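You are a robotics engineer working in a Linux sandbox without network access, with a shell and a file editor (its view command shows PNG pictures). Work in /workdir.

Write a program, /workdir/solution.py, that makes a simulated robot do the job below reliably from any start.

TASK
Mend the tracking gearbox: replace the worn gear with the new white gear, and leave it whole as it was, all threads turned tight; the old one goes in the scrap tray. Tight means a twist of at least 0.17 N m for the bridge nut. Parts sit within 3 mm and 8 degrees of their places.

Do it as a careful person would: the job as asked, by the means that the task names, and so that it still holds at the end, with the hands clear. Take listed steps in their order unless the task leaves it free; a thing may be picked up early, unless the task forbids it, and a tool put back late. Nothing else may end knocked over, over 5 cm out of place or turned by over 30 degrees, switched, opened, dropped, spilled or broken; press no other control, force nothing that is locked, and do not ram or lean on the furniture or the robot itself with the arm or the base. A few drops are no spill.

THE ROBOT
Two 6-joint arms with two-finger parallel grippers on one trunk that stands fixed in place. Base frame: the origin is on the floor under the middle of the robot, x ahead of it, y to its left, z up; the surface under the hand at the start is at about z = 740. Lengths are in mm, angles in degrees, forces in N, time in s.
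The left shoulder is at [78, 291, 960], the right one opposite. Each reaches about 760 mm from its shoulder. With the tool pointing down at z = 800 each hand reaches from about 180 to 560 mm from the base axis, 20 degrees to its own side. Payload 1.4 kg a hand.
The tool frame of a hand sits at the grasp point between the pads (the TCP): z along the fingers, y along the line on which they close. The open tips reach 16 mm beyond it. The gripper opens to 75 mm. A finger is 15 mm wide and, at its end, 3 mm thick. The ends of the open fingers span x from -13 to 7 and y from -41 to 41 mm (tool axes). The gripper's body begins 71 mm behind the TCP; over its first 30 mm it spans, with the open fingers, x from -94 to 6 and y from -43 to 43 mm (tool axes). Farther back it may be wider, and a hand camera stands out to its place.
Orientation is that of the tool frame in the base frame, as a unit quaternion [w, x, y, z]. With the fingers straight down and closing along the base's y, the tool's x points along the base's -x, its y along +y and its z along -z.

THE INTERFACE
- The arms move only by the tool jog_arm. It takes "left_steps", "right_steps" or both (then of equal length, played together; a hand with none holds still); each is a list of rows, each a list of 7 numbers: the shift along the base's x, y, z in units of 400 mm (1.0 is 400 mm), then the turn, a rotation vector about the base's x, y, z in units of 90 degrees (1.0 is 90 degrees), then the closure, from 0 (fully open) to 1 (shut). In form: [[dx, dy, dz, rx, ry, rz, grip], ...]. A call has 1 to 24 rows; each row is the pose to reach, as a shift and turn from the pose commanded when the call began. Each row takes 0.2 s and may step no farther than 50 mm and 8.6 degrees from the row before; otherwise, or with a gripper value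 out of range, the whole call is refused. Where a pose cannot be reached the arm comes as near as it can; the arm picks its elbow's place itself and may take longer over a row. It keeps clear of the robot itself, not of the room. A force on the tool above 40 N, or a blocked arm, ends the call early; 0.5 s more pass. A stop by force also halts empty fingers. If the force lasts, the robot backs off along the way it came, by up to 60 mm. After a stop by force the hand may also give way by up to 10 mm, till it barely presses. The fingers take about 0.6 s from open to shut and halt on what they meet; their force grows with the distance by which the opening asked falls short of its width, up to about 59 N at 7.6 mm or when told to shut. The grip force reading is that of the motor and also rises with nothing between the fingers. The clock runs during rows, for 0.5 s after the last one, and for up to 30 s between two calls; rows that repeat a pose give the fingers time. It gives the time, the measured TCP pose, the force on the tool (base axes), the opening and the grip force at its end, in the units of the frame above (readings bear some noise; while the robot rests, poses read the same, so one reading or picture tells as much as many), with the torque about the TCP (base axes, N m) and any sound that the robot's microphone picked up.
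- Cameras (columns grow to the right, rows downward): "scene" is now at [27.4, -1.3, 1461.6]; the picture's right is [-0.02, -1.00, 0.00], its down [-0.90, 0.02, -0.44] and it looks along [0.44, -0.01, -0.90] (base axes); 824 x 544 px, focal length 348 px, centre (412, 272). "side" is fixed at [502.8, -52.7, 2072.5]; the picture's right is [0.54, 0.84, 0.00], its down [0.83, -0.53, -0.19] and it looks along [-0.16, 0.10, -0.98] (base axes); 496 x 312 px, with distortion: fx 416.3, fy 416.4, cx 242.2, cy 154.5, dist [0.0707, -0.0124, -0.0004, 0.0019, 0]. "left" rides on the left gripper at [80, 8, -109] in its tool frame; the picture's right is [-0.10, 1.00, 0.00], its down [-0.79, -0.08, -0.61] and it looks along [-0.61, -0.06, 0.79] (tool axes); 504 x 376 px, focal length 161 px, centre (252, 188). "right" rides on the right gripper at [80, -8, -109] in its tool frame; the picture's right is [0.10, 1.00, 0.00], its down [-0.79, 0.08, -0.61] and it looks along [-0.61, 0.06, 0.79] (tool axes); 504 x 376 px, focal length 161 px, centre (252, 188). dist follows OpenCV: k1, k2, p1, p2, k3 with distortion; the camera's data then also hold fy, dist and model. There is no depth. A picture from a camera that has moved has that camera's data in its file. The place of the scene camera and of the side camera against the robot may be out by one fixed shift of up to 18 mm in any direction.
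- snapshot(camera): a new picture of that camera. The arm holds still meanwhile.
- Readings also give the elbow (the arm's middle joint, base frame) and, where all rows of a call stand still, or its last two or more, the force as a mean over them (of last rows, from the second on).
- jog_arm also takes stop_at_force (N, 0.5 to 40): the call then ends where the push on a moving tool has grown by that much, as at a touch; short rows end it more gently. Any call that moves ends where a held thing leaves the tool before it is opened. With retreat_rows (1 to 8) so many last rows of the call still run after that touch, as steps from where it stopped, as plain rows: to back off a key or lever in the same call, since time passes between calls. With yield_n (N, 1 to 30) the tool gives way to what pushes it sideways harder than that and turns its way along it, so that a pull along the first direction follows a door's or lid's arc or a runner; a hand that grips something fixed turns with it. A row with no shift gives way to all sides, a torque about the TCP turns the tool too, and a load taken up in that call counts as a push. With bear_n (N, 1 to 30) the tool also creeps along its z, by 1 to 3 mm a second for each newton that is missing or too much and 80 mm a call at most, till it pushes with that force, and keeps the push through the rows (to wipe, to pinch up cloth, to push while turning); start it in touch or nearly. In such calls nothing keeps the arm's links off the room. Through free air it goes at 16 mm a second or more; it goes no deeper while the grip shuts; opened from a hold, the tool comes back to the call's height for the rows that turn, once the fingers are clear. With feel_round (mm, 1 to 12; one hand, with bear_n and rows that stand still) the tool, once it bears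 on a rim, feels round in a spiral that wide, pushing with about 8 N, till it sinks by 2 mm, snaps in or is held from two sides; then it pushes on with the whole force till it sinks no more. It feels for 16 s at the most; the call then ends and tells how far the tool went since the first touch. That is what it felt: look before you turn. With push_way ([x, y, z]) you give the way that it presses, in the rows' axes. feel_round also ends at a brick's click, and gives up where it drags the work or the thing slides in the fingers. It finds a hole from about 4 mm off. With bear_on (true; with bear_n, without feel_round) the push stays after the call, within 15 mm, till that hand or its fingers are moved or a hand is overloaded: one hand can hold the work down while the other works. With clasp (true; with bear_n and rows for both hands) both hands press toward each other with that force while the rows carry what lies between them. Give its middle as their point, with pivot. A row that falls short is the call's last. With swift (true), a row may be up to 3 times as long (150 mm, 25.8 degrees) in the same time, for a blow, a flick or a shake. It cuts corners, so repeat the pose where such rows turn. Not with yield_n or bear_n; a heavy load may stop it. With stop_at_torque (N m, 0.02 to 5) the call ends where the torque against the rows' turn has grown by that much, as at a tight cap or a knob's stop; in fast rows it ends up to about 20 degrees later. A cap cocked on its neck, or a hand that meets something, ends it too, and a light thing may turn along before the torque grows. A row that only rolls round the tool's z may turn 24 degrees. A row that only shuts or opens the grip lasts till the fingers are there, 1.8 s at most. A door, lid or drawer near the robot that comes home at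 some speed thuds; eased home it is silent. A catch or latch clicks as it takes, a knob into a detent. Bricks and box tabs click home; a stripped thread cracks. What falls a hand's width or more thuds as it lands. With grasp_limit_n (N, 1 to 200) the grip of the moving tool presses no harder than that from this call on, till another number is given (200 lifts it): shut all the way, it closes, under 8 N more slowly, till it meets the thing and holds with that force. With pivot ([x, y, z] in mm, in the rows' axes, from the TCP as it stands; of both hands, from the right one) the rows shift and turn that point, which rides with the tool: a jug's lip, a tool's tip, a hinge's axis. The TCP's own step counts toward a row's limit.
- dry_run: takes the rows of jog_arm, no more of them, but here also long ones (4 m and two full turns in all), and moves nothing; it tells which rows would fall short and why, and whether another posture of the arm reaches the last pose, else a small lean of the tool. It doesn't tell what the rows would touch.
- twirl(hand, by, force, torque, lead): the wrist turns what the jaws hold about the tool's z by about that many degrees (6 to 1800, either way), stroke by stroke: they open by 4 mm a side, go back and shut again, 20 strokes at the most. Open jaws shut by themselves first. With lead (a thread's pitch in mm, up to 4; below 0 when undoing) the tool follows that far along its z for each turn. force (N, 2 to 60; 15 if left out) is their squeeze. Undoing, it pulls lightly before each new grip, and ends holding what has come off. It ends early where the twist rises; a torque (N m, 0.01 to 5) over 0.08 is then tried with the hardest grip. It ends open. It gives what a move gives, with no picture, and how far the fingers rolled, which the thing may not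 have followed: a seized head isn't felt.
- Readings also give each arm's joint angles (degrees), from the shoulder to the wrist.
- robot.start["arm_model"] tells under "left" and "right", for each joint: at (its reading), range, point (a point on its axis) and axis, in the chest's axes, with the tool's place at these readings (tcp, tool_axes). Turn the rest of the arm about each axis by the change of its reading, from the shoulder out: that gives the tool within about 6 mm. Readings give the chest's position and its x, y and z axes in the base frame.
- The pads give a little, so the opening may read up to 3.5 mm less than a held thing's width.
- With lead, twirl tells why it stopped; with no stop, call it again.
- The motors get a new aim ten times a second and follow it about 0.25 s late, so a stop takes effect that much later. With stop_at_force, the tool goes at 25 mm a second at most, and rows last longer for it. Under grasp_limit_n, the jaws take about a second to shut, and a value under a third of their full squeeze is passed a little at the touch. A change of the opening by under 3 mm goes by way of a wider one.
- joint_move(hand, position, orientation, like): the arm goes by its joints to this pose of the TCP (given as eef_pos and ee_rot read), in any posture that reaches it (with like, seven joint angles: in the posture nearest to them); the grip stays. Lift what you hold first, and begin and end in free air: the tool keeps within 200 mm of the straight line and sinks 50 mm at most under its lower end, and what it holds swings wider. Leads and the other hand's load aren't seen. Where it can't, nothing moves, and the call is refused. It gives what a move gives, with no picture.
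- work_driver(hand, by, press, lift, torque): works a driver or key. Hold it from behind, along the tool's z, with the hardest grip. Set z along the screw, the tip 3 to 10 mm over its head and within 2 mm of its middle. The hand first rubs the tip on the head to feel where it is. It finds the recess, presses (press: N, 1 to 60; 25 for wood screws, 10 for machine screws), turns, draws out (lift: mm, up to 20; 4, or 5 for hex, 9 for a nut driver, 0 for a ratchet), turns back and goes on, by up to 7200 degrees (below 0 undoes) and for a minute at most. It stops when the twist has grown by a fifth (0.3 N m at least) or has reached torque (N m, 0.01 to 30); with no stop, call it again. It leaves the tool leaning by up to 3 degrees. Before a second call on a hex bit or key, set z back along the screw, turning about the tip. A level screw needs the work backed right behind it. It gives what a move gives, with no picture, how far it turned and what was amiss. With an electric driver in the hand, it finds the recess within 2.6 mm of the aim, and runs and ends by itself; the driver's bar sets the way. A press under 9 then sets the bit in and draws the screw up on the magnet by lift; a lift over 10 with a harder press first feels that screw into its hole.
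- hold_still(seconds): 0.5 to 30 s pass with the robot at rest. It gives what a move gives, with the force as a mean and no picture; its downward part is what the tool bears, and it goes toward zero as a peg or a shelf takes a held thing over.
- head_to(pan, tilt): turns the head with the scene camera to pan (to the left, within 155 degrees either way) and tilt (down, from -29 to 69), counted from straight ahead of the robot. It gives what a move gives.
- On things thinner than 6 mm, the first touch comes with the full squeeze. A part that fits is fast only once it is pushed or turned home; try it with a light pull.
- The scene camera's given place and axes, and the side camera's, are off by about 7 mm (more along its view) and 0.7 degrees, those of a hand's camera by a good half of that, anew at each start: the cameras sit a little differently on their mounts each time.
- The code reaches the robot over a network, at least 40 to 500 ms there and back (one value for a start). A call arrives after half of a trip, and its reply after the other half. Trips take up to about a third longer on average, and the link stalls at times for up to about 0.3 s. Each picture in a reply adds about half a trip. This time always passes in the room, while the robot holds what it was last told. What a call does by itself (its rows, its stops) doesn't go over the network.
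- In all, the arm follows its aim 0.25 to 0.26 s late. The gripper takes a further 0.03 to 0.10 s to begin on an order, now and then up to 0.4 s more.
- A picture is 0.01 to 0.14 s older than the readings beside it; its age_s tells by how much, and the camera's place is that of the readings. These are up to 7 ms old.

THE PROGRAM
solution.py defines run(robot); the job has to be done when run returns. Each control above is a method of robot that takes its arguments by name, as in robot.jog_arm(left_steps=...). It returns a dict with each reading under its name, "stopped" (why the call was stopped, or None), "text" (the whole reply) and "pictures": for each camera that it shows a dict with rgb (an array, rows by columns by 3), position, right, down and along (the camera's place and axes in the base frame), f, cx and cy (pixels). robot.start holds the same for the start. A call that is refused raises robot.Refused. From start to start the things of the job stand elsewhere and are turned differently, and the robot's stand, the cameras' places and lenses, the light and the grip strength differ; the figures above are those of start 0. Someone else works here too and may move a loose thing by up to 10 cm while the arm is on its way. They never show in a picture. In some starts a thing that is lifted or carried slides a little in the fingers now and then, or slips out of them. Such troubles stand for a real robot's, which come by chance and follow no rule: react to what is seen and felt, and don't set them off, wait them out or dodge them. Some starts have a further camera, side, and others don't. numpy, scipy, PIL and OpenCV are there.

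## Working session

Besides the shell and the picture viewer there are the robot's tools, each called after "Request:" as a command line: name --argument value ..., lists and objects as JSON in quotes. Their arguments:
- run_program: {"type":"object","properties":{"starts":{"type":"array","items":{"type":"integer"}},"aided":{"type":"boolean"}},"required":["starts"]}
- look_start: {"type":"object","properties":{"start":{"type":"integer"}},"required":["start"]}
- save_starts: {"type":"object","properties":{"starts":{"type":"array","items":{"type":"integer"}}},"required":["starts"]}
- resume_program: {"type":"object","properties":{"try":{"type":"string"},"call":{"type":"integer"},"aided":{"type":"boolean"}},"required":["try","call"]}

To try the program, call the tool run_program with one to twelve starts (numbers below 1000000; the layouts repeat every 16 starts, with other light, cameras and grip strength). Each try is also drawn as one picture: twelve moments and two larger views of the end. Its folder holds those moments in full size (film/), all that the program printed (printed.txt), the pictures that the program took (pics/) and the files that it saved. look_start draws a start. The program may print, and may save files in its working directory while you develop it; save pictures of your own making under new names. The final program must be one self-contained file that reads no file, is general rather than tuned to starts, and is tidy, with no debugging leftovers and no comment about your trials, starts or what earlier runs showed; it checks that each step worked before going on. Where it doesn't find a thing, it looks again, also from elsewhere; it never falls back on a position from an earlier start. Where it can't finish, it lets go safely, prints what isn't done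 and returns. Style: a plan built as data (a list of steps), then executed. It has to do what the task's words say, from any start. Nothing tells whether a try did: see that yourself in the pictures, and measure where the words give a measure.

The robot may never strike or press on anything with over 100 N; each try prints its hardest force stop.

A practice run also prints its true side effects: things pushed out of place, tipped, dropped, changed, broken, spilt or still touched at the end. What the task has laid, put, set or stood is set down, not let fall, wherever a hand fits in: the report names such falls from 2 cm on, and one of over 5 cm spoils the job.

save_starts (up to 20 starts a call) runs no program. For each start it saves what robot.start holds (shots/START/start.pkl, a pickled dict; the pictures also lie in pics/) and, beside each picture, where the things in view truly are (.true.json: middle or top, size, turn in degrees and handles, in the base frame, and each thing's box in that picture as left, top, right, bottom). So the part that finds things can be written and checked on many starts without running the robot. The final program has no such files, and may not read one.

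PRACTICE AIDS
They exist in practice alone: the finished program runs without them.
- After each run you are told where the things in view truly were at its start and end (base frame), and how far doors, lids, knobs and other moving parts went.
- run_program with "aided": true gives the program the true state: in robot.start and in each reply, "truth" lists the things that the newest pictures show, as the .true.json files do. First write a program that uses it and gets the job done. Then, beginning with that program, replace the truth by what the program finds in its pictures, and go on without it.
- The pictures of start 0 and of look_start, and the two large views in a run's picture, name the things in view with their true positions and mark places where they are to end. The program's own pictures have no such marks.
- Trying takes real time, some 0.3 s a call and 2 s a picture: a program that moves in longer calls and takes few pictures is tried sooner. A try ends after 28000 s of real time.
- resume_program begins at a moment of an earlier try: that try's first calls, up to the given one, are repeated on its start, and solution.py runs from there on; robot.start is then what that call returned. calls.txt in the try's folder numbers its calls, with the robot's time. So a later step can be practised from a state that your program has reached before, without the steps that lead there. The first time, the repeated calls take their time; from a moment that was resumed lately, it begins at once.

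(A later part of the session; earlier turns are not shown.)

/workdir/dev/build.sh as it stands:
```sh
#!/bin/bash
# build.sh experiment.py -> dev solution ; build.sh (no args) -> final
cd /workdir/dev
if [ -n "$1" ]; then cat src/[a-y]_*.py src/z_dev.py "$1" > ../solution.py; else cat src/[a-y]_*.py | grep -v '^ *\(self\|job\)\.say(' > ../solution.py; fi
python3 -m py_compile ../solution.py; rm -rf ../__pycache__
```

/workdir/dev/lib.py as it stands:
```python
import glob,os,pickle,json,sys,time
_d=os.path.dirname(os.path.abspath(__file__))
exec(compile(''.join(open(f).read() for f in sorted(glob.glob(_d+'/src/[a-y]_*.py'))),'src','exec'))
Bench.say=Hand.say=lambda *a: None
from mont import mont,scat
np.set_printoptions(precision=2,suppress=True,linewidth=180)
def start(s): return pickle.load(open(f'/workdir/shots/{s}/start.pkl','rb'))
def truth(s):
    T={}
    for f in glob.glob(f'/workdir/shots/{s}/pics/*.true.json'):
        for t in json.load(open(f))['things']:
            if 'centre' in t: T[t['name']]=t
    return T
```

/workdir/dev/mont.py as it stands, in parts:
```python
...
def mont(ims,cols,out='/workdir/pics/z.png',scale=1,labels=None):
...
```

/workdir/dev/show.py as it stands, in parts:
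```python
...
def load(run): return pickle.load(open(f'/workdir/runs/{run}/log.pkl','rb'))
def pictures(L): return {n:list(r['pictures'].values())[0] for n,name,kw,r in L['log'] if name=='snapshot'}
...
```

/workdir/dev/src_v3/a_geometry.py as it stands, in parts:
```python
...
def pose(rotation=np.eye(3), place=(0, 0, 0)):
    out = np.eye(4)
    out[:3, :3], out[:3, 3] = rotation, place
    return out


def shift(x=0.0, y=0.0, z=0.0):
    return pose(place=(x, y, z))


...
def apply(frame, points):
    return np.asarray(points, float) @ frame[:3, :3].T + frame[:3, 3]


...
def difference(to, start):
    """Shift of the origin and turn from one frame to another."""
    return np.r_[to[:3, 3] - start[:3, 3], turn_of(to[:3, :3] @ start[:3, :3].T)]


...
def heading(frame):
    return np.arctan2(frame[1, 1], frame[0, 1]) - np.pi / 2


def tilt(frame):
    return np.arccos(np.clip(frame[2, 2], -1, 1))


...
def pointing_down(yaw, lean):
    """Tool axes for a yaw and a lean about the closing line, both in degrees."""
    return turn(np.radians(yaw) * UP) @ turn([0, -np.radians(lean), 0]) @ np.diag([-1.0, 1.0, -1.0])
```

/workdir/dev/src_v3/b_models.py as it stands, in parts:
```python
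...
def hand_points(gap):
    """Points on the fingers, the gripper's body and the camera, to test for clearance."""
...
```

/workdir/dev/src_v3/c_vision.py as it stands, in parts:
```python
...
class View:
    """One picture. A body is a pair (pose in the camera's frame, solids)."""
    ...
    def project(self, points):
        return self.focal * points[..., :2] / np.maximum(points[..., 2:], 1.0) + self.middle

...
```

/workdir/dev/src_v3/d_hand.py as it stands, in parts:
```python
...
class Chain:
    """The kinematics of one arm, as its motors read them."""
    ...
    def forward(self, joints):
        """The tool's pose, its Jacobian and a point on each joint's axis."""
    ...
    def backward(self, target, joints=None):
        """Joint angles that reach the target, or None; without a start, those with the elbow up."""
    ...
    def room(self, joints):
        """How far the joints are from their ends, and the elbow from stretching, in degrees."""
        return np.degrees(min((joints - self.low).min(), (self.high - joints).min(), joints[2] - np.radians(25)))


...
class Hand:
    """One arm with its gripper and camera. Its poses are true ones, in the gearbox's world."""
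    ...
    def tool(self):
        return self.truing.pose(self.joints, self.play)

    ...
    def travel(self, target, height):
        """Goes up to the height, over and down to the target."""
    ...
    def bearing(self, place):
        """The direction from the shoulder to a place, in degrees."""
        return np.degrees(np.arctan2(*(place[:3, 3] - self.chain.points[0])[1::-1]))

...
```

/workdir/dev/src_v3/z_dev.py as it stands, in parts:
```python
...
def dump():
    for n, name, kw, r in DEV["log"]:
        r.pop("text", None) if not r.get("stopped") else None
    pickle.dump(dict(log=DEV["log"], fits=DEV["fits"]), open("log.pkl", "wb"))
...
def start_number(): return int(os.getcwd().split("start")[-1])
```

```bash
cd /workdir/dev; cat src/c_vision.py
```

```text
# ---------------------------------------------------------------- pictures

def shade(rgb):
    """Two colour ratios and a weak brightness term, all logarithmic, so shadows count for little."""
    log = np.log(np.asarray(rgb, np.float32) + 12)
    red, green, blue = log[..., 0], log[..., 1], log[..., 2]
    return np.stack([red - green, blue - green, 0.12 * red + 0.24 * green + 0.04 * blue], -1)


COLOUR_NAMES = list(COLOURS)
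SHADES = shade([COLOURS[name] for name in COLOUR_NAMES])


def likeness(shades, colour):
    """From 0 to 1, how well each shade fits a named colour."""
    return np.exp(-8 * np.sum((shades - SHADES[COLOUR_NAMES.index(colour)]) ** 2, -1))


# frame: the fitted pose in the camera's frame; information: how firmly the edges
# fix it, about centre; matched: edge points that were found; share: their part of all.
Fit = namedtuple("Fit", "frame centre information matched share")


class View:
    """One picture. A body is a pair (pose in the camera's frame, solids)."""

    def __init__(self, picture):
        self.image = np.asarray(picture["rgb"], np.float32)
        self.shades = shade(self.image)
        woody = (np.abs(self.shades[..., 0] - 0.25) < 0.22) & (self.shades[..., 1] < -0.15)
        if woody.mean() > 0.05:
            self.shades += np.float32([0.19, -0.34, 1.92]) - np.median(self.shades[woody], 0)
        self.focal = picture["f"]
        self.middle = np.array([picture["cx"], picture["cy"]]) - 0.5
        axes = np.array([picture["right"], picture["down"], picture["along"]], float).T
        self.given = pose(turn(turn_of(axes)), picture["position"])
        self.free = np.ones(self.image.shape[:2], np.float32)

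    def project(self, points):
        return self.focal * points[..., :2] / np.maximum(points[..., 2:], 1.0) + self.middle

    def rays(self, pixels):
        return np.concatenate([(pixels - self.middle) / self.focal, np.ones(pixels.shape[:-1] + (1,))], -1)

    @staticmethod
    def sample(image, pixels, how=cv2.INTER_CUBIC):
        pixels = pixels.astype(np.float32)
        return cv2.remap(image, pixels[..., 0], pixels[..., 1], how, borderMode=cv2.BORDER_CONSTANT)

    def is_free(self, pixels):
        return self.sample(self.free, pixels[None], cv2.INTER_LINEAR)[0] > 0.99

    def hide(self, hulls, frame):
        """Leaves out what lies behind these convex pieces."""
        hidden = np.zeros(self.free.shape, np.uint8)
        for hull in hulls:
            pixels = np.clip(self.project(apply(frame, hull)), -4000, 4000)
            cv2.fillConvexPoly(hidden, cv2.convexHull(np.round(pixels).astype(np.int32)), 1)
        self.free[cv2.dilate(hidden, np.ones((5, 5), np.uint8)) > 0] = 0

    def cast(self, bodies, pixels):
        """Depth and colour number of the nearest solid at each pixel; the ground is wood."""
        rays = self.rays(pixels)
        depth, colour = np.full(len(rays), np.inf), np.zeros(len(rays), int)
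        for frame, solids in bodies:
            back = inverse(frame)
            local = rays @ back[:3, :3].T
            for solid in solids:
                met = ray_depth(solid, back[:3, 3], local)
                nearer = met < depth
                depth[nearer], colour[nearer] = met[nearer], COLOUR_NAMES.index(solid.colour)
        return depth, colour

    def from_above(self, camera, centre, span, cell):
        """The shades on a level square round the centre, what of it is in view, and its points."""
        steps = np.arange(-span, span + cell / 2, cell)
        points = centre + np.stack(np.meshgrid(steps, steps, [0.0], indexing="ij"), -1)[:, :, 0]
        pixels = self.project(apply(inverse(camera), points))
        return self.sample(self.shades, pixels, cv2.INTER_LINEAR), self.sample(self.free, pixels, cv2.INTER_LINEAR), points

    def normals(self, frame, edges):
        """Where edge points fall in the picture, and the outward direction there."""
        points = edges[:, :3]
        pixels = self.project(apply(frame, points))
        along = self.project(apply(frame, points + 0.05 * edges[:, 3:6])) - pixels
        outward = self.project(apply(frame, points + 0.05 * edges[:, 6:9])) - pixels
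        normal = np.c_[along[:, 1], -along[:, 0]] / (np.linalg.norm(along, axis=1)[:, None] + 1e-12)
        return pixels, normal * np.sign(np.sum(normal * outward, 1))[:, None]

    def measure(self, pixels, normal, contrast, reach):
        """Finds, along each normal, the edge with the expected contrast; gives places and weights."""
        steps = np.arange(-reach - 2, reach + 2.01, 0.25)
        lines = pixels[:, None] + steps[None, :, None] * normal[:, None]
        aside = np.c_[-normal[:, 1], normal[:, 0]][:, None]
        shades, colours = (sum(self.sample(image, lines + k * aside) for k in (-1, 0, 1)) / 3
                           for image in (self.shades, self.image))
        steps, rows = steps[6:-6], np.arange(len(pixels))
        strength = np.einsum("ijk,ik->ij", shades[:, :-12] - shades[:, 12:],
                             contrast / np.sum(contrast ** 2, 1)[:, None])
        best = np.argmax(np.minimum(strength, 1) * (1 - 0.3 * (steps / reach) ** 2) + 0.2 * strength, 1)
        jump = colours[rows, best] - colours[rows, best + 12]
        slope = np.maximum(np.einsum("ijk,ik->ij", colours[:, 4:-8] - colours[:, 8:-4], jump), 0) ** 2
        offset = steps[best]
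        for _ in range(4):
            weight = slope * np.exp(-0.5 * ((steps - offset[:, None]) / 1.2) ** 2) + 1e-9
            offset = (weight * steps).sum(1) / weight.sum(1)
        weight = np.clip((strength[rows, best] - 0.15) / 0.3, 0, 1) * (np.abs(offset) < reach)
        return pixels + offset[:, None] * normal, weight

    def visible_edges(self, frame, solids, others):
        """The body's edge points that should show, with their pixels, normals and contrasts."""
        eye = inverse(frame)[:3, 3]
        edges = np.vstack([outline(solid, eye) for solid in solids if solid.edges])
        pixels, normal = self.normals(frame, edges)
        depth = apply(frame, edges[:, :3])[:, 2]
        size = np.array(self.free.shape[::-1])
        keep = (depth > 20) & np.all((pixels > 6) & (pixels < size - 7), 1) & self.is_free(pixels)
        points, pixels, normal, depth = edges[keep, :3], pixels[keep], normal[keep], depth[keep]
        probes = np.vstack([pixels + k * normal for k in (-1.3, -0.15, 0.15, 1.5)])
        met, colour = (a.reshape(4, -1) for a in self.cast([(frame, solids)] + list(others), probes))
        contrast = SHADES[colour[1]] - SHADES[colour[2]]
        keep = (np.all(met[1:3] > depth - 3, 0) & (colour[0] == colour[1]) & (colour[2] == colour[3])
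                & (np.linalg.norm(contrast, axis=1) > 0.15))
        return points[keep], pixels[keep], normal[keep], contrast[keep]

    def solve(self, frame, guess, centre, doubt, points, found, normal, weight, scale):
        """The pose that brings the points onto their edges, held near the guess by its doubt (a covariance)."""
        stiffness = np.linalg.inv(doubt)
        for _ in range(5):
            seen = apply(frame, points)
            miss = np.sum(normal * (self.project(seen) - found), 1)
            slope = np.c_[normal, -np.sum(normal * seen[:, :2], 1) / seen[:, 2]] * self.focal / seen[:, 2:]
            jacobian = np.c_[slope, np.cross(seen - centre, slope)]
            trust = weight / (1 + (miss / scale) ** 2)
            information = jacobian.T @ (jacobian * trust[:, None])
            motion = frame @ inverse(guess)
            strayed = np.r_[apply(motion, centre) - centre, turn_of(motion[:3, :3])]
            step = np.linalg.solve(information + stiffness, -jacobian.T @ (trust * miss) - stiffness @ strayed)
            frame = twist(step, centre) @ frame
        matched = int(np.sum((weight > 0.3) & (np.abs(miss) < 1.5 * np.maximum(1, self.focal / seen[:, 2]))))
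        return Fit(frame, centre, information, matched, matched / len(points))

    def fit(self, guess, solids, others, centre, doubt, reaches=(5, 3, 2.5), start=None):
        """Fits a body's edges to the picture."""
        fit = Fit(guess if start is None else start, centre, np.zeros((6, 6)), 0, 0.0)
        for reach in reaches:
            points, pixels, normal, contrast = self.visible_edges(fit.frame, solids, others)
            if len(points) < 8:
                return fit._replace(matched=0, share=0.0)
            found, weight = self.measure(pixels, normal, contrast, reach)
            fit = self.solve(fit.frame, guess, centre, doubt, points, found, normal,
                             weight * self.is_free(found), 0.22 * reach)
        return fit

    def search(self, guess, solids, span=50, angles=(-6, -3, 0, 3, 6), scales=(0.93, 1, 1.07)):
        """A rough pose for a body that may lie up to span pixels from the guess, by its colours."""
        height, width = self.free.shape
        pixels = np.stack(np.meshgrid(np.arange(0, width, 2), np.arange(0, height, 2)), -1) + 0.5
        shape, pad = pixels.shape[:2], span // 2
        depth, colour = (a.reshape(shape) for a in self.cast([(guess, solids)], pixels.reshape(-1, 2)))
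        rows, columns = np.nonzero(np.isfinite(depth))
        if len(rows) < 10:
            return guess
        near = cv2.dilate(np.isfinite(depth).astype(np.float32), np.ones((9, 9), np.uint8))
        shades, free = (cv2.resize(a, shape[::-1], interpolation=cv2.INTER_AREA) for a in (self.shades, self.free))
        maps = {c: np.pad((likeness(shades, COLOUR_NAMES[c]) - 0.3) * free, pad) for c in np.unique(colour[near > 0])}
        best, motion = -np.inf, None
        for angle in angles:
            for scale in scales:
                warp, score = cv2.getRotationMatrix2D((columns.mean(), rows.mean()), angle, scale), 0
                for c, like in maps.items():
                    patch = cv2.warpAffine((colour == c) * near, warp, shape[::-1])
                    score = score + cv2.matchTemplate(like, patch, cv2.TM_CCORR) / np.sqrt(patch.sum() + 20) / scale
                _, top, _, place = cv2.minMaxLoc(score)
                if top > best:
                    best, motion = top, warp + np.c_[np.zeros((2, 2)), np.array(place) - pad]
        some = np.linspace(0, len(rows) - 1, 200).astype(int)
        rows, columns = rows[some], columns[some]
        points = self.rays(pixels[rows, columns]) * depth[rows, columns][:, None]
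        target = 2 * np.c_[columns, rows, np.ones(len(rows))] @ motion.T + 0.5

        def misses(step):
            return np.r_[(self.project(apply(twist(step), points)) - target).ravel() / 30, step[:3] / 10, step[3:] / 0.06]
        return twist(least_squares(misses, np.zeros(6)).x) @ guess


def spread(mm, degrees):
    """A pose's covariance from its scatter in place and in turn (one number or three each)."""
    return np.diag(np.r_[np.broadcast_to(mm, 3), np.radians(np.broadcast_to(degrees, 3))] ** 2)


def turned(covariance, rotation):
    both = np.kron(np.eye(2), rotation)
    return both @ covariance @ both.T


def find_mount(views, gaps, nominal):
    """Where the camera sits on its hand, from the fingers' edges in some of its pictures."""
    guess = inverse(nominal)
    edges = [finger_edges(gap) for gap in gaps]
    shifts = np.stack(np.meshgrid(*[np.arange(-12.0, 12.1)] * 3), -1).reshape(-1, 3)
    score = -3e-4 * len(views) * np.sum(shifts ** 2, 1)
    for view, edge in zip(views, edges):
        normal = view.normals(guess, edge)[1]
        pixels = view.project(apply(guess, edge[:, :3])[None] + shifts[:, None])
        light = cv2.GaussianBlur(view.shades[..., 2], (0, 0), 0.8)
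        step = view.sample(light, pixels + 1.8 * normal) - view.sample(light, pixels - 1.8 * normal)
        score += np.clip(step / 0.3, -0.3, 1).mean(1)
    frame = shift(*shifts[score.argmax()]) @ guess
    for reach in (3, 2.5, 2.5):
        columns = []
        for view, edge in zip(views, edges):
            pixels, normal = view.normals(frame, edge)
            found, weight = view.measure(pixels, normal, np.tile([-0.1, 0.15, -0.35], (len(edge), 1)), reach)
            columns.append((edge[:, :3], found, normal, weight))
        fit = views[0].solve(frame, guess, np.zeros(3), spread(4, 0.25),
                             *(np.concatenate(column) for column in zip(*columns)), 0.5)
        frame = fit.frame
    return inverse(frame), fit.share


def peaks(score, count, apart):
    """The cells of the highest peaks of a map, at least so many cells apart."""
    score, found = score.copy(), []
    for _ in range(count):
        _, top, _, (column, row) = cv2.minMaxLoc(score)
        found.append((top, (row, column)))
        cv2.circle(score, (column, row), int(apart), -1e9, -1)
    return found


def find_gearbox(view, solids, table):
    """The gearbox's pose from the scene camera, starting from its blue and orange gears; or None."""
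    shades, free, points = view.from_above(view.given, np.array([420.0, 0, table + 60]), 420, 2)
    blue, orange = (cv2.blur(likeness(shades, colour) * free, (13, 13)) for colour in ("blue", "orange"))
    cool = ((shades[..., 1] > -0.12) & (shades[..., 0] < 0.12) & (shades[..., 2] < 2.0) & (free > 0.9))
    best = None
    for _, cell in peaks(blue * cv2.dilate(orange, np.ones((45, 45), np.uint8)), 3, 30):
        offsets = points[..., :2] - points[cell][:2]
        distance = np.linalg.norm(offsets, axis=-1)
        cloud = offsets[cool & (distance < 135)]
        if len(cloud) < 100:
            continue
        along = np.linalg.eigh(np.cov(cloud.T))[1][:, 1]
        along *= -np.sign(np.sum((orange * (distance < 70))[..., None] * offsets, (0, 1)) @ along)
        guess = pose(turn(UP * np.arctan2(-along[0], along[1])), (*points[cell][:2], table + 9)) @ shift(y=-SHAFTS[1])
        guess = inverse(view.given) @ guess
        start = view.search(guess, solids, 30, (-12, -8, -4, 0, 4, 8, 12), (1,))
        fit = view.fit(guess, solids, [], guess[:3, 3], turned(spread(25, (0.7, 0.7, 15)), guess[:3, :3]),
                       (5, 4, 3, 2.5, 2), start)
        if fit.share > 0.55 and (best is None or fit.matched > best.matched):
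            best = fit
    return best


def colour_peaks(view, camera, solids, centre, span, known, count=3):
    """Level poses near the centre where the picture has a thing's colour in its shape, best first."""
    main = solids[0]
    height = max(s.high for s in solids) / 2 if not main.round else main.high
    shades, free, points = view.from_above(camera, centre + height * UP, span, 2)
    pixels = view.project(apply(inverse(camera), points)).reshape(-1, 2)
    covered = view.cast([(inverse(camera) @ place, body) for place, body in known], pixels)[1] > 0
    like = likeness(shades, main.colour) - likeness(shades, "wood")
    like = (like * free * ~covered.reshape(free.shape)).astype(np.float32)
    steps = 2.0 * np.arange(-int(main.b * 0.71) - 6, int(main.b * 0.71) + 7)
    x, y = np.meshgrid(steps, steps, indexing="ij")
    found = []
    for yaw in np.radians([0] if main.round else np.arange(-90, 90, 6) if main.a != main.b else np.arange(-45, 45, 9)):
        across, along = x * np.cos(yaw) + y * np.sin(yaw), y * np.cos(yaw) - x * np.sin(yaw)
        outside = np.hypot(x, y) - main.a if main.round else np.maximum(abs(across) - main.a, abs(along) - main.b)
        inner, ring = outside < 0, (outside > 3) & (outside < 10)
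        score = cv2.filter2D(like, -1, inner / inner.sum() - 0.6 * ring / ring.sum(), borderType=cv2.BORDER_CONSTANT)
        found += [(top, yaw, points[cell] - height * UP) for top, cell in peaks(score, count, main.a)]
    best = []
    for top, yaw, place in sorted(found, key=lambda item: -item[0]):
        if top > 0.1 and all(np.linalg.norm(place - other[:3, 3]) > main.a for other in best):
            best.append(pose(turn(yaw * UP), place))
    return best[:count]
```

```bash
cd /workdir/dev; cat > t21.py <<'EOF'
from show import *
# crops round a fitted thing: run pic colour
ims=[];labs=[]
for spec in sys.argv[1:]:
    run,n,col=spec.split(':'); n=int(n); L=load(run); P=pictures(L)
    f=[f for f in L['fits'] if f['pic']==n and f['solids'][0][1]==col][0]
    v=View(P[n]); c=v.project(apply(f['frame'],(0,0,8))).astype(int); h=32
    im=Image.fromarray(np.asarray(P[n]['rgb'],np.uint8)).crop((c[0]-h,c[1]-h,c[0]+h,c[1]+h)).resize((256,256),Image.BICUBIC)
    ims.append(im); labs.append(spec[4:])
mont(ims,4,labels=labs)
EOF
python3 t21.py 013_start29:503:brass 013_start29:512:brass 013_start29:489:brass 013_start29:492:brass 013_start23:552:brass 013_start23:555:brass 013_start32:575:brass 013_start32:588:brass
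```

```text
(no output)
```

View /workdir/pics/z.png

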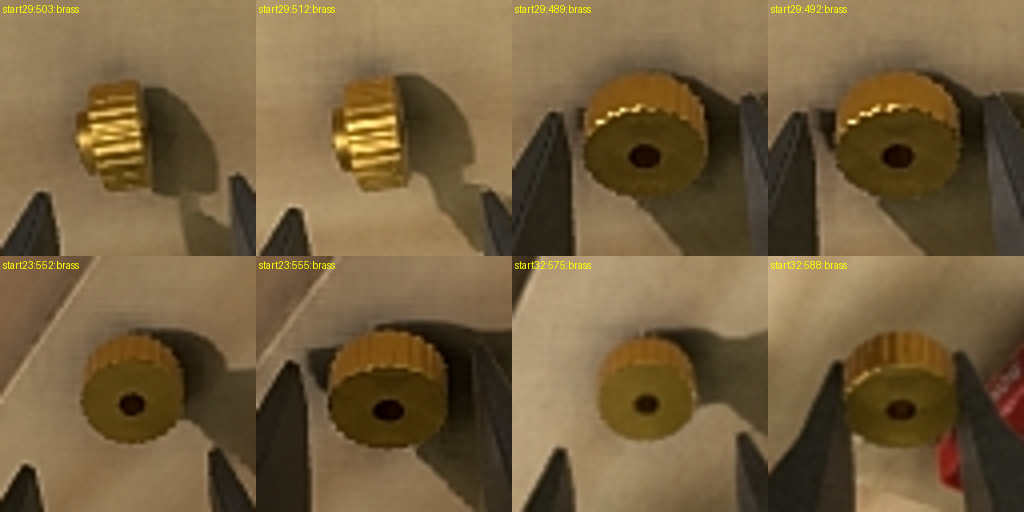

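```bash
cd /workdir/runs; show(){ awk -v a=$2 -v b=$3 '($1>=a && $1<=b) || ($1=="NOTE" && $2>=a && $2<=b) || ($1=="TROUBLE" && $2>=a && $2<=b)' 013_start$1/trace.txt | grep -v "^MARK" | grep -v "confirm tray\|confirm worn\| true " | cut -c1-170; }; grep "NOTE.*body" 013_start*/trace.txt | awk '{print $1,$3}' | tr '\n' ' ' | sed 's/013_start//g; s/\/trace.txt://g' ; echo; grep -E "^ *(19[0-9]|20[0-9]|2[1-3][0-9]) (slide|reach|hold)" 013_start26/trace.txt | cut -c1-210
```

```text
28 289 28 290 28 291 28 292 28 293 28 294 28 296 28 297 28 298 28 299 28 300 28 302 28 303 28 304 28 305 28 306 28 308 28 309 28 310 28 311 28 312 28 323 28 324 28 325 28 326 28 327 28 328 28 330 28 331 28 332 28 333 28 334 28 336 28 337 28 338 28 339 28 340 28 342 28 343 28 344 28 345 28 346 28 359 28 360 28 361 28 362 28 363 28 364 28 366 28 367 28 368 28 369 28 370 28 372 28 373 28 374 28 375 28 376 28 378 28 379 28 380 28 381 28 382 
  190 reach plate [ -1.4  -1.1 -36.9   0.1   0.3   0.2] L gap 37.4 Fz 2 Mz 0.01 | true [ 0  0 74] yaw -89 tilt 0 err [-0. -0.  0.] mytilt 0.0
  198 reach plate [ 0.5  0.2 -0.1  0.1 -0.2 -0.2] L gap 37.4 Fz 2 Mz -0.02 | true [ 0  0 74] yaw -89 tilt 0 err [-0. -0.  0.] mytilt 0.0
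  200 slide plate 14.0 7.75 [ 1.   1.3 -6.2  0.3  0.1  0. ] L gap 23.1 Fz -3 Mz 0.03 | true [-1  0 81] yaw -90 tilt 0 err [1.8 1.4 0.8] mytilt 0.3
  202 slide plate 14.0 7.73 [-0.1  0.3 -6.2  0.4  0.3 -0.1] L gap 23.1 Fz -2 Mz 0.03 | true [-1  1 81] yaw -90 tilt 1 err [ 0.7 -0.6  0.7] mytilt 0.5
  204 slide plate 14.0 6.13 [ 0.3  0.8 -7.8  0.2  0.5  0.1] L gap 23.1 Fz -3 Mz 0.00 | true [-1  1 79] yaw -90 tilt 1 err [ 1.  -0.1  1.1] mytilt 0.6
  214 reach plate [ -4.6   4.  -38.7  -0.1  -0.8   0.1] R gap 37.4 Fz 0 Mz -0.03 | true [-1  1 74] yaw -90 tilt 0 err [ 1. -1.  0.] mytilt 0.0
  220 reach plate [ 1.8 -0.7 -0.2 -0.1 -0.4 -0.2] R gap 37.4 Fz 2 Mz 0.01 | true [-1  1 74] yaw -90 tilt 0 err [ 1. -1.  0.] mytilt 0.0
  223 reach plate [-0.3 -0.2 -0.6 -0.  -0.3 -0.1] R gap 37.4 Fz 1 Mz 0.02 | true [-1  1 74] yaw -90 tilt 0 err [ 1. -1.  0.] mytilt 0.0
  225 slide plate 14.0 11.14 [ 1.3 -1.2 -2.8 -0.2  0.1 -0.2] R gap 23.1 Fz -2 Mz -0.02 | true [-1  0 84] yaw -90 tilt 0 err [ 2.7 -1.2  1.1] mytilt 0.5
  226 slide plate 28.0 21.39 [-1.1 -0.7 -6.5 -0.5  0.4  0. ] R gap 23.1 Fz -4 Mz 0.07 | true [-2 -1 95] yaw -90 tilt 1 err [1.2 0.2 0.4] mytilt 0.9
  228 slide plate 28.0 27.42 [-1.1 -1.6 -0.5 -0.4  0.3 -0.1] R gap 23.1 Fz -2 Mz -0.03 | true [ -3  -1 101] yaw -90 tilt 1 err [ 2.3 -0.7  0.4] mytilt 0.7
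  231 hold plate 0.99 [ 0.2  0.3 -0.2  0.1 -0.4  0.3] 0.99 [ 0.4  0.2 -0.5  0.1 -0.4  0.3] R gap 23.1 Fz -2 Mz 0.04 | true [ -4  -2 123] yaw -90 tilt 1 err [ 2.  -0.1  0.5] mytilt 1.1
  236 hold plate 0.99 [ 0.2  0.3 -0.1  0.1 -0.2  0.3] 0.99 [ 0.3  0.3 -0.2  0.1 -0.3  0.3] R gap 23.1 Fz 0 Mz -0.01 | true [-96 -81  35] yaw -90 tilt 0 err [ 1.2 -0.4 -0.7] mytilt 0.3
```

```bash
cd /workdir/runs; python3 - <<'EOF'
import re,glob
import numpy as np
n=0
for f in sorted(glob.glob('013_start*/trace.txt')):
    for l in open(f):
        m=re.match(r'\s+(\d+) hold ([a-z ]+) (\S+) \[(.*?)\] (\S+) \[(.*?)\].*true \[(.*?)\] yaw (\S+) tilt (\S+) err \[(.*?)\] mytilt (\S+)',l)
        if m:
            n+=1
            s,s2=float(m[3]),float(m[5]); err=np.array(m[10].split(),float)
            if s2>max(.65,s+.25) or np.abs(err).max()>2.6 or abs(float(m[9])-float(m[11]))>3 or s<0.5: print(f[9:11],m[1],m[2],s,s2,'[',' '.join(m[6].split()),'] tilt',m[9],m[11],'err',err)
print(n)
EOF
```

```text
19 135 right nut 0.44 0.44 [ -0.9 0. 0. -0. -0.8 0. ] tilt 0 0.1 err [ 0.3 -0.2  2.5]
19 212 left nut 0.6 0.6 [ -2.7 -0.1 -1.8 -0. 0.9 0. ] tilt 2 1.8 err [-0.7 -0.2 -4.5]
19 317 worn gear 0.0 0.0 [ -2. -0. -1.3 -0. 1.3 0. ] tilt 0 0.6 err [0.6 1.4 0. ]
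19 320 worn gear 0.0 0.0 [ -1.2 -0. -0.6 -0. -2.3 0. ] tilt 0 0.2 err [0.2 0.6 0.8]
19 346 white gear 0.75 0.72 [ 1.3 0.1 -1.2 0. 4.1 -0. ] tilt 18 11.7 err [ 1.3 -0.9  1.3]
19 350 white gear 0.89 0.9 [ 1.8 -0.1 -0.1 -0. -3.5 0. ] tilt 8 0.5 err [ 1.7 -0.5  1. ]
19 708 right nut 0.55 0.62 [ -0.3 -0. -0.8 -0. -1.9 0. ] tilt 1 0.7 err [ 3.1 -0.6  0.3]
20 216 plate 0.33 0.91 [ -1.5 0. 2.9 -0. -19.9 0.3 ] tilt 19 1.8 err [-2.2 -0.7  3.4]
20 221 plate 0.58 0.78 [ 1.1 0. 1.1 0. 13.4 0.1 ] tilt 15 2.1 err [-34.3 -88.6   0.3]
23 259 worn gear 0.0 0.0 [ -0.7 0. 0. 0. -1.6 -0. ] tilt 0 0.2 err [-1.2  0.5 -0.2]
25 86 right nut 0.58 0.59 [ -1.1 0. -1.2 0. -0.2 -0. ] tilt 1 0.5 err [-0.6  2.7 -2.1]
25 275 worn gear 0.76 0.75 [ -1.2 0.1 1.2 -0.1 -0.4 0. ] tilt 1 0.5 err [-3.  -0.8  1.3]
25 617 right nut 0.7 0.78 [ 0.2 0. -0.6 0. -1.3 -0. ] tilt 0 0.1 err [-4.2  3.3  0.3]
26 86 right nut 0.57 0.59 [ 0.4 0.1 -1.3 0. -0. -0. ] tilt 1 1.1 err [ 0.4 -3.   0. ]
26 178 left nut 0.93 0.97 [ -1.6 -0. -2. 0. -0.2 0. ] tilt 1 1.7 err [-1.2 -0.2 -2.7]
26 181 left nut 0.97 1.0 [ -1.5 -0. -2.1 -0. 0.5 0. ] tilt 1 0.5 err [ 1.3  1.3 -3.8]
26 324 worn gear 0.0 0.0 [ 2.6 -0. 1.1 -0. -1.7 0. ] tilt 1 1.1 err [-0.9  1.  -0. ]
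26 330 worn gear 0.72 0.74 [ -0.5 -0.2 1.2 -0.1 0.1 0.1 ] tilt 0 0.1 err [-2.3 -3.1 -0.8]
26 429 blue gear 0.85 0.85 [ 1.6 -0.1 2.2 -0.1 1.9 0.1 ] tilt 1 0.5 err [ 0.7 -0.7  2.9]
28 280 worn gear 0.79 0.78 [ -0.2 -0.1 0.5 -0. -1.3 0. ] tilt 0 0.3 err [-3.3  0.5  0.7]
28 417 white gear 0.83 0.82 [ 1.7 -0.1 -2.3 -0. 1.6 -0. ] tilt 1 0.3 err [ 5.2  2.6 -1. ]
29 94 right nut 0.89 0.94 [ -0.9 0.1 -1.9 0. 1.2 -0. ] tilt 1 0.9 err [-0.5 -2.7 -2.9]
29 97 right nut 0.51 0.53 [ -1.8 0. -0.7 0. 1.9 -0. ] tilt 1 0.7 err [-1.   1.5 -4.2]
29 314 white gear 0.92 0.89 [ 0.5 -0.1 0.6 0. -4.7 -0. ] tilt 4 0.2 err [-0.1 -0.6  1.3]
30 103 right nut 0.72 0.72 [ -1.7 0.1 -2. 0. -0.9 -0. ] tilt 1 0.9 err [-5.8  6.4 -4. ]
30 184 left nut 0.58 0.58 [ -1.3 -0. -1.1 -0. -1.5 0. ] tilt 1 0.6 err [ 4.1 -0.9 -1.8]
30 237 orange gear 0.89 0.88 [ -0.7 -0.1 0.3 -0. 3.1 0. ] tilt 3 0.3 err [ 5.1  0.2 -0.9]
30 263 blue gear 0.76 0.84 [ -0.1 -0.1 -0.4 0. 5.3 -0. ] tilt 1 0.2 err [6.8 0.5 0.1]
30 285 worn gear 0.0 0.88 [ -1.5 -0. -1.8 -0. -7.2 0. ] tilt 0 0.3 err [ 0.7 -0.3 -0. ]
30 288 worn gear 0.86 0.88 [ 1.7 0. -1.6 0. 5.1 -0. ] tilt 7 0.2 err [-6.1  1.5  2.6]
30 293 worn gear 0.8 0.96 [ 5. 0.2 -3.1 0.1 11.3 -0.1 ] tilt 7 0.2 err [-6.1  0.7  3.6]
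30 312 white gear 0.85 0.89 [ 0.1 -0.1 0. 0. 2.6 -0. ] tilt 0 0.3 err [2.9 2.8 0.4]
30 342 blue gear 0.76 0.83 [ -0.7 -0. 0.7 -0. 4.4 0. ] tilt 0 0.3 err [5.2 0.3 0.3]
30 373 orange gear 0.83 0.89 [ -0.6 -0.1 0.7 0. 4.6 -0. ] tilt 0 0.4 err [ 3.9 -0.8  0.3]
30 408 plate 0.97 0.97 [ -0.2 -0. 0.5 0. 0. 0.1 ] tilt 0 0.3 err [ 0.1  2.7 -0.1]
30 445 left nut 0.97 0.97 [ 0.1 0. 0. 0. 0.1 -0. ] tilt 0 0.3 err [ 4.1  1.9 -0.3]
30 448 left nut 0.97 0.97 [ 0.2 -0. -0. -0. 0.5 0. ] tilt 0 0.3 err [2.9 0.6 0.1]
32 248 worn gear 0.0 0.0 [ -0.8 0. 0.2 0. -1.9 -0. ] tilt 2 0.2 err [-0.6  0.2  0.2]
32 747 left nut 0.36 0.36 [ -0.1 0. 0.4 0. -0.6 -0. ] tilt 1 0.4 err [-0.9  0.5  0.4]
32 945 left nut 0.79 0.84 [ -0.5 0. 0.5 0. 2.1 -0. ] tilt 1 0.1 err [-0.4 -3.1 -2. ]
32 957 left nut 0.87 0.87 [ 0. 0. -0.2 -0. 1.1 0. ] tilt 1 0.7 err [-0.4 -2.7 -1.6]
32 970 left nut 0.7 0.94 [ 2.4 0. -2.6 0. -2.7 -0. ] tilt 1 0.2 err [-0.7 -3.2 -2.1]
32 982 left nut 0.84 0.85 [ -0.7 0. 0.6 0. 1.9 -0. ] tilt 1 0.2 err [-0.2 -3.4 -1.5]
32 1001 left nut 0.97 0.97 [ 1.3 0. -1.2 0. -0.8 -0. ] tilt 1 0.5 err [ 2.7 -0.1 -1.6]
361
```

```bash
cd /workdir
cd dev; cat > t22.py <<'EOF'
from show import *
L=load('013_start28'); st=start(12)
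for n,name,kw,r in L['log']:
    if n in (286,289,294,312,320,323,328,356,359,364,395,398,400,402,404,406):
        if name=='snapshot': continue
        for side in ('left','right'):
            if side+'_steps' in kw or (name=='hold_still' and abs(r[side+'_eef_pos'][1])<200):
                ch=Chain(st,side); j=np.radians(r[side+'_joint angles'])[Chain.JOINTS]; F,J,P=ch.forward(j)
                hp=apply(F,hand_points(31.5)); k=np.hypot(*hp.T[:2]).argmin()
                print(n,side,'tool',F[:3,3].round(),'yaw %.0f'%np.degrees(heading(F)),'tilt %.0f'%(180-np.degrees(tilt(F))),'j',np.degrees(j).round(),'near',hp[k].round(),'elbow',P[2].round(),'j4',P[3].round(),'j5',P[4].round(),'cam',apply(F,(80,0,-109)).round())
EOF
python3 t22.py; grep -E "^ *(28[5-9]|31[0-2]|32[0-3]|35[5-9]|39[0-9]|40[0-9]) (reach|confirm white|NOTE)" ../runs/013_start28/trace.txt | cut -c1-160
```

```text
286 right tool [237. -37. 809.] yaw 51 tilt 25 j [ 63.  16. 130.  15. 106.   8.] near [137. -90. 898.] elbow [ 101. -219. 1215.] j4 [ 186.  -52. 1046.] j5 [213.   3. 989.] cam [ 153. -116.  880.]
289 right tool [237. -36. 799.] yaw 51 tilt 25 j [ 64.  18. 130.  13. 106.   8.] near [136. -89. 887.] elbow [ 104. -211. 1212.] j4 [ 184.  -49. 1036.] j5 [211.   6. 979.] cam [ 152. -115.  870.]
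294 right tool [236. -37. 798.] yaw 51 tilt 25 j [ 64.  18. 131.  13. 106.   8.] near [136. -89. 887.] elbow [ 104. -210. 1212.] j4 [ 184.  -49. 1035.] j5 [211.   6. 978.] cam [ 151. -115.  869.]
312 right tool [235. -38. 798.] yaw 51 tilt 25 j [ 64.  18. 131.  13. 106.   8.] near [135. -90. 886.] elbow [ 104. -210. 1212.] j4 [ 184.  -49. 1035.] j5 [210.   5. 977.] cam [ 151. -116.  869.]
320 left tool [248. -21. 801.] yaw -58 tilt 22 j [ 67.  30. 110.  26. 108.   4.] near [138.  62. 887.] elbow [ 120.  159. 1188.] j4 [ 200.  -28. 1038.] j5 [222. -79. 976.] cam [173.  57. 882.]
323 left tool [245. -24. 786.] yaw -59 tilt 21 j [ 67.  32. 110.  23. 106.   4.] near [139.  62. 874.] elbow [ 123.  152. 1183.] j4 [ 200.  -28. 1025.] j5 [222. -80. 962.] cam [173.  56. 867.]
328 left tool [245. -24. 786.] yaw -59 tilt 21 j [ 67.  32. 110.  23. 106.   4.] near [139.  62. 874.] elbow [ 123.  152. 1183.] j4 [ 200.  -28. 1025.] j5 [222. -80. 962.] cam [173.  56. 867.]
356 left tool [242. -19. 801.] yaw -59 tilt 28 j [ 68.  24. 121.  13. 107.   2.] near [140.  64. 877.] elbow [ 109.  181. 1201.] j4 [ 182.    6. 1034.] j5 [206. -53. 981.] cam [167.  72. 867.]
359 left tool [242. -19. 801.] yaw -59 tilt 28 j [ 68.  24. 121.  13. 107.   2.] near [140.  63. 877.] elbow [ 109.  181. 1201.] j4 [ 182.    6. 1034.] j5 [206. -53. 981.] cam [167.  72. 867.]
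364 left tool [242. -19. 801.] yaw -59 tilt 28 j [ 68.  24. 121.  13. 107.   2.] near [140.  63. 877.] elbow [ 109.  181. 1201.] j4 [ 182.    6. 1034.] j5 [206. -53. 981.] cam [167.  72. 867.]
395 left tool [246. -24. 772.] yaw -59 tilt 17 j [ 66.  41.  99.  35. 106.   6.] near [143.  45. 877.] elbow [ 137.  123. 1160.] j4 [ 218.  -63. 1010.] j5 [ 236. -104.  940.] cam [177.  42. 868.]
398 left tool [246. -28. 773.] yaw -59 tilt 17 j [ 67.  41.  99.  35. 106.   6.] near [143.  43. 876.] elbow [ 137.  123. 1160.] j4 [ 217.  -63. 1011.] j5 [ 236. -106.  941.] cam [177.  39. 867.]
400 left tool [245. -25. 772.] yaw -59 tilt 17 j [ 67.  41. 100.  35. 106.   6.] near [142.  44. 876.] elbow [ 136.  124. 1161.] j4 [ 216.  -62. 1010.] j5 [ 234. -104.  940.] cam [175.  41. 868.]
402 left tool [246. -27. 773.] yaw -59 tilt 17 j [ 67.  41. 100.  34. 106.   6.] near [142.  43. 876.] elbow [ 136.  124. 1161.] j4 [ 216.  -63. 1011.] j5 [ 235. -105.  941.] cam [176.  40. 867.]
404 left tool [243. -25. 772.] yaw -59 tilt 16 j [ 67.  41.  99.  36. 106.   6.] near [141.  43. 878.] elbow [ 136.  122. 1159.] j4 [ 217.  -64. 1010.] j5 [ 235. -106.  940.] cam [174.  40. 869.]
406 left tool [242. -25. 771.] yaw -59 tilt 16 j [ 67.  41.  99.  36. 106.   6.] near [140.  42. 878.] elbow [ 136.  121. 1158.] j4 [ 216.  -66. 1009.] j5 [ 234. -107.  938.] cam [174.  39. 868.]
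  288 confirm white gear True 0.92 R gap 31.2 Fz 1 Mz -0.01 | true [-135  -45    8] yaw 160 tilt 19 err [0.2 2.  0.1] mytilt 18.6
  288 reach white gear [ -1.6   3.1 -37.5  -1.9  -1.4  -0.2] R gap 31.2 Fz 1 Mz -0.01 | true [-135  -45    8] yaw 160 tilt 19 err [0.2 2.  0.1] mytilt 18.6
  322 confirm white gear True 0.96 L gap 31.8 Fz 1 Mz 0.03 | true [-135  -45    8] yaw 160 tilt 19 err [ 0.6 -1.6 -1.7] mytilt 17.7
  322 reach white gear [ -2.3  -2.7 -33.   -1.2   1.2  -0.7] L gap 31.8 Fz 1 Mz 0.03 | true [-135  -45    8] yaw 160 tilt 19 err [ 0.6 -1.6 -1.7] mytilt 17.7
  355 confirm white gear True 1.0 L gap 45.8 Fz 1 Mz 0.04 | true [-135  -45    8] yaw 160 tilt 19 err [ 0.8  1.1 -1.6] mytilt 18.3
  358 confirm white gear True 0.9 L gap 31.8 Fz 3 Mz 0.15 | true [-135  -45    8] yaw 160 tilt 19 err [-0.1 -0.3 -0.9] mytilt 18.2
  358 reach white gear [  1.4  -1.5 -34.7   0.   -0.4  -0.3] L gap 31.8 Fz 3 Mz 0.15 | true [-135  -45    8] yaw 160 tilt 19 err [-0.1 -0.3 -0.9] mytilt 18.2
  393 confirm white gear True 0.98 L gap 31.8 Fz 1 Mz 0.02 | true [-135  -45    8] yaw 160 tilt 19 err [ 0.1 -1.2 -0.9] mytilt 18.1
  393 reach white gear [ -0.3  -1.8 -34.3   0.5   0.2  -0.3] L gap 31.8 Fz 1 Mz 0.02 | true [-135  -45    8] yaw 160 tilt 19 err [ 0.1 -1.2 -0.9] mytilt 18.1
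  403 confirm white gear True 0.9 L gap 31.8 Fz 4 Mz 0.02 | true [-135  -45    8] yaw 160 tilt 19 err [-2.8 -0.7 -0.2] mytilt 17.6
  403 reach white gear [-3.   1.2 -0.8  0.8  0.7  0.1] L gap 31.8 Fz 4 Mz 0.02 | true [-135  -45    8] yaw 160 tilt 19 err [-2.8 -0.7 -0.2] mytilt 17.6
  408 confirm white gear True 0.88 L gap 31.8 Fz 3 Mz -0.03 | true [-135  -45    8] yaw 160 tilt 18 err [-2.3 -1.4 -0.8] mytilt 17.3
  408 reach white gear [ 1.5 -0.5 -0.  -1.3 -0.  -0.1] L gap 31.8 Fz 3 Mz -0.03 | true [-135  -45    8] yaw 160 tilt 18 err [-2.3 -1.4 -0.8] mytilt 17.3
```

```bash
cd /workdir/dev; cat > exp/body.py <<'EOF'
def run(robot):
    rng = np.random.default_rng(start_number()); out = []
    hands = [Hand(robot, s) for s in ("left", "right")]
    for h in hands: h.travel(pose(pointing_down(0, 10), (240, 305 * h.sign, 980)), h.tool[2, 3])
    n = 0
    while n < 350:
        h = hands[n % 2]
        p = np.array([rng.uniform(200, 330), rng.uniform(-300, 300), rng.uniform(755, 800)])
        T = pose(place=p); yaw = h.bearing(T) + rng.uniform(-95, 95); lean = rng.uniform(-40, 46)
        T = pose(pointing_down(yaw, lean), p); j = h.chain.backward(T)
        if j is None or h.chain.room(j) < 6: continue
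        if np.hypot(*apply(T, hand_points(37)).T[:2]).min() > 230 and rng.random() < .9: continue
        rows = [[*(difference(F, h.command) / np.repeat([400, np.pi / 2], 3)), 0.5] for F in (shift(z=140) @ T, T)]
        try: r = robot.dry_run(**{h.side + "_steps": rows})
        except robot.Refused as e: r = {"text": "refused " + str(e)}
        out.append((h.side, T, j, r["text"])); n += 1
    pickle.dump(out, open("body.pkl", "wb"))
    print(Counter("body" in o[3] for o in out))
EOF
./build.sh exp/body.py
```

```text
(no output)
```

Request:
run_program --starts '[12,28]' --aided true

```text
start 12: the program ran to its end; ended at 48 s after 354 calls; force stops 0; side effects: none; picture: runs/014_start12/film.png
truly, at the start (base frame, mm): white gear middle [242.0, -35.0, 757.0], turned 159.0 degrees; blue gear middle [375.0, -3.0, 800.0], turned -86.0 degrees; orange gear middle [375.0, -41.0, 809.0], turned -86.0 degrees; bridge plate middle [375.0, 10.0, 823.0], turned -90.0 degrees; bridge nut middle [375.0, 115.0, 833.0], turned -90.0 degrees; bridge nut middle [375.0, -95.0, 833.0], turned -90.0 degrees; worn gear middle [375.0, 34.0, 791.0], turned -86.0 degrees; scrap tray top [320.0, -253.0, 753.0], turned -158.0 degrees; gearbox chassis middle [375.0, 10.0, 794.0], turned -90.0 degrees; scrap tray middle [320.0, -253.0, 761.0], turned -158.0 degrees; gearbox board middle [405.0, 10.0, 749.0], turned -90.0 degrees; gearbox leaflet middle [691.0, -14.0, 873.0], turned -93.0 degrees
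truly, at the end (base frame, mm): white gear middle [242.0, -35.0, 757.0], turned 159.0 degrees; blue gear middle [375.0, -3.0, 800.0], turned -86.0 degrees; orange gear middle [375.0, -41.0, 809.0], turned -86.0 degrees; bridge plate middle [375.0, 10.0, 823.0], turned -90.0 degrees; bridge nut middle [375.0, 115.0, 833.0], turned -90.0 degrees; bridge nut middle [375.0, -95.0, 833.0], turned -90.0 degrees; worn gear middle [375.0, 34.0, 791.0], turned -86.0 degrees; scrap tray top [320.0, -253.0, 753.0], turned -158.0 degrees; scrap tray middle [320.0, -253.0, 761.0], turned -158.0 degrees; gearbox chassis middle [375.0, 10.0, 794.0], turned -90.0 degrees; gearbox board middle [405.0, 10.0, 749.0], turned -90.0 degrees; yellow lead middle [563.0, -448.0, 743.0]
Counter({False: 223, True: 127})

start 28: the program ran to its end; ended at 65 s after 354 calls; force stops 0; side effects: none; picture: runs/014_start28/film.png
truly, at the start (base frame, mm): white gear middle [242.0, -35.0, 757.0], turned 159.0 degrees; blue gear middle [375.0, -4.0, 800.0], turned -86.0 degrees; orange gear middle [375.0, -41.0, 809.0], turned -86.0 degrees; bridge plate middle [375.0, 10.0, 823.0], turned -90.0 degrees; bridge nut middle [375.0, 115.0, 833.0], turned -90.0 degrees; bridge nut middle [375.0, -95.0, 833.0], turned -90.0 degrees; worn gear middle [375.0, 34.0, 791.0], turned -86.0 degrees; scrap tray top [320.0, -253.0, 753.0], turned -158.0 degrees; scrap tray middle [320.0, -253.0, 761.0], turned -158.0 degrees; gearbox chassis middle [375.0, 10.0, 794.0], turned -90.0 degrees; gearbox board middle [405.0, 10.0, 749.0], turned -90.0 degrees
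truly, at the end (base frame, mm): white gear middle [242.0, -35.0, 757.0], turned 159.0 degrees; blue gear middle [375.0, -4.0, 800.0], turned -86.0 degrees; orange gear middle [375.0, -41.0, 809.0], turned -86.0 degrees; bridge plate middle [375.0, 10.0, 823.0], turned -90.0 degrees; bridge nut middle [375.0, 115.0, 833.0], turned -90.0 degrees; bridge nut middle [375.0, -95.0, 833.0], turned -90.0 degrees; worn gear middle [375.0, 34.0, 791.0], turned -86.0 degrees; scrap tray top [320.0, -253.0, 753.0], turned -158.0 degrees; scrap tray middle [320.0, -253.0, 761.0], turned -158.0 degrees; gearbox chassis middle [375.0, 10.0, 794.0], turned -90.0 degrees; gearbox board middle [405.0, 10.0, 749.0], turned -90.0 degrees; yellow lead middle [563.0, -448.0, 743.0]
Counter({False: 228, True: 122})
```

```bash
cd /workdir/dev; cat > t23.py <<'EOF'
from lib import *
import re
D=sum((pickle.load(open(f'/workdir/runs/014_start{s}/body.pkl','rb')) for s in (12,28)),[])
print(Counter(re.sub(r'[-0-9.]+','N',d[3])[:150] for d in D).most_common(6))
bad=np.array(['body' in d[3] for d in D]); print(bad.mean())
cam=np.array([apply(d[1],(80,0,-109)) for d in D]); HP=np.array([apply(d[1],hand_points(37)) for d in D])
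r=np.hypot(cam[:,0],cam[:,1])
# text plots
def plot(x,y,xr,yr,nx=70,ny=22):
    G=[[' ']*nx for _ in range(ny)]
    for a,b,c in zip(x,y,bad):
        i=int((a-xr[0])/(xr[1]-xr[0])*nx); j=int((b-yr[0])/(yr[1]-yr[0])*ny)
        if 0<=i<nx and 0<=j<ny: G[j][i]='#' if c and G[j][i] in ' #' else '.' if not c and G[j][i] in ' .' else '?'
    for j in range(ny-1,-1,-1): print('%5.0f|'%(yr[0]+(j+.5)*(yr[1]-yr[0])/ny)+''.join(G[j]))
    print('     ',xr)
plot(cam[:,0],cam[:,2],(80,290),(780,940),70,16)
plot(cam[:,1],cam[:,0],(-350,350),(80,280),70,20)
EOF
python3 t23.py
```

```text
[('every row is in reach', 340), ("left hand would fall short: row N (row N: the arm would meet the robot's body; short by N mm and N degrees; no clear posture reaches the last pose fro", 128), ("right hand would fall short: row N (row N: the arm would meet the robot's body; short by N mm and N degrees; no clear posture reaches the last pose fr", 115), ('right hand would fall short: row N, N (row N: joint N at its end (N is at the shoulder); short by N mm and N degrees; no clear posture reaches the las', 15), ('right hand would fall short: row N (row N: joint N at its end (N is at the shoulder); short by N mm and N degrees; another posture of the arm reaches ', 14), ('left hand would fall short: row N, N (row N: joint N at its end (N is at the shoulder); short by N mm and N degrees; no clear posture reaches the last', 12)]
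0.3557142857142857
  935|                                             #.?     .     ..         
  925|                               . #   ...... .. ?. #...#.. . .  .      
  915|                              #     ? . ..  # ..# ? ?...# #. # .. ?   
  905|                          . .    ....?.... . ..#??.? ?.. . ?   #? # # 
  895|              . .     ..   # ..   . ?.  .  ?.??.??..?#. . .?#..   ?.  
  885|             . #  ..?  ..  ..    . .##. ..? ...#. .. .. .. #?     .. .
  875|      .  ... .. #  .?. .  #. .. .. .? ..  ....   .. #.          . ##  
  865|       #  ? .#.  . . #### #  .? ..?.... . ??. . ...   ... ?     .  #.?
  855|       #   ## ## ## .#### ... ## ?...?.. . .  . #. ... . #         . .
  845|#          ###### ###  ?# #  .##  ?# #.. #  ..  . ..   .  ?.    . .  .
  835|     ##  #  # #   # ??  ###   ##.# .#   .. .  .   . .?     .   .    . 
  825|  #    .#   # #  #?.# ?  #### #? .###?.     .. .?    ..          .    
  815|       .      .### ## ##?#  #??  ###. #  .. .....    .  .             
  805|   ## #  .# # #     ?.   ##  ###     .. #.   .   .           #    .   
  795| #       #    ##   #       ### #  ## .    .    ?        .             
  785|       # #  # #       #    #   .     #     .   ?           .     .    
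      (80, 290)
  275|               .    ..?.  .      .?     .   .#                        
  265|         ?.    ? .    #        #      .  .  ..  .       #             
  255|   .     .             #  #   #..# ..?  ..       #.          .   .? . 
  245|       ?    .    .# .  ... .. .. .. ??. .. .. . . . .          ?      
  235|                 .    .... .... #.. ?... ?. ... .  ##.       ? #      
  225|     .            ?   ... .   ...?   ?..#. .  .#.   ###    ##.     # #
  215|        .   ?.#    ..... ....?.... .. ..#.......   #   . #            
  205|     .       .  #  ..  .   .?#. ....#?.. . #... . .  .                
  195|             #     ........ .#. ?..?.?..    .?.  .? .    .      .     
  185|           #       . ?#? ? # ?.  . .. ##.#? ? #.   .   #   ?          
  175|      #     ?  #  # ##.?.#.#?    .?   #  ? ## .?# ..?                 
  165|                   ..  .#.##    .??   ##  #.??#..?          .         
  155|            #    ####.#?###.  ? ###       ?  #  .   #                 
  145|                .?. ..   ?    .#..###. #  ### ?  #.# ?   #    #       
  135|             #.      # #    ##  .. # #  .   ##     ?##. #             
  125|              ?#    ?#   #    .##      #  .# # #? ?#.#  .#            
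  115|             # #. .     #   #       .?#  .##   # # #      #           
  105|            . #    ..     #      #    #    # #  #   .   #             
   95|                         #            #     ##                        
   85|                      #            #    #      #   #                  
      (-350, 350)
```

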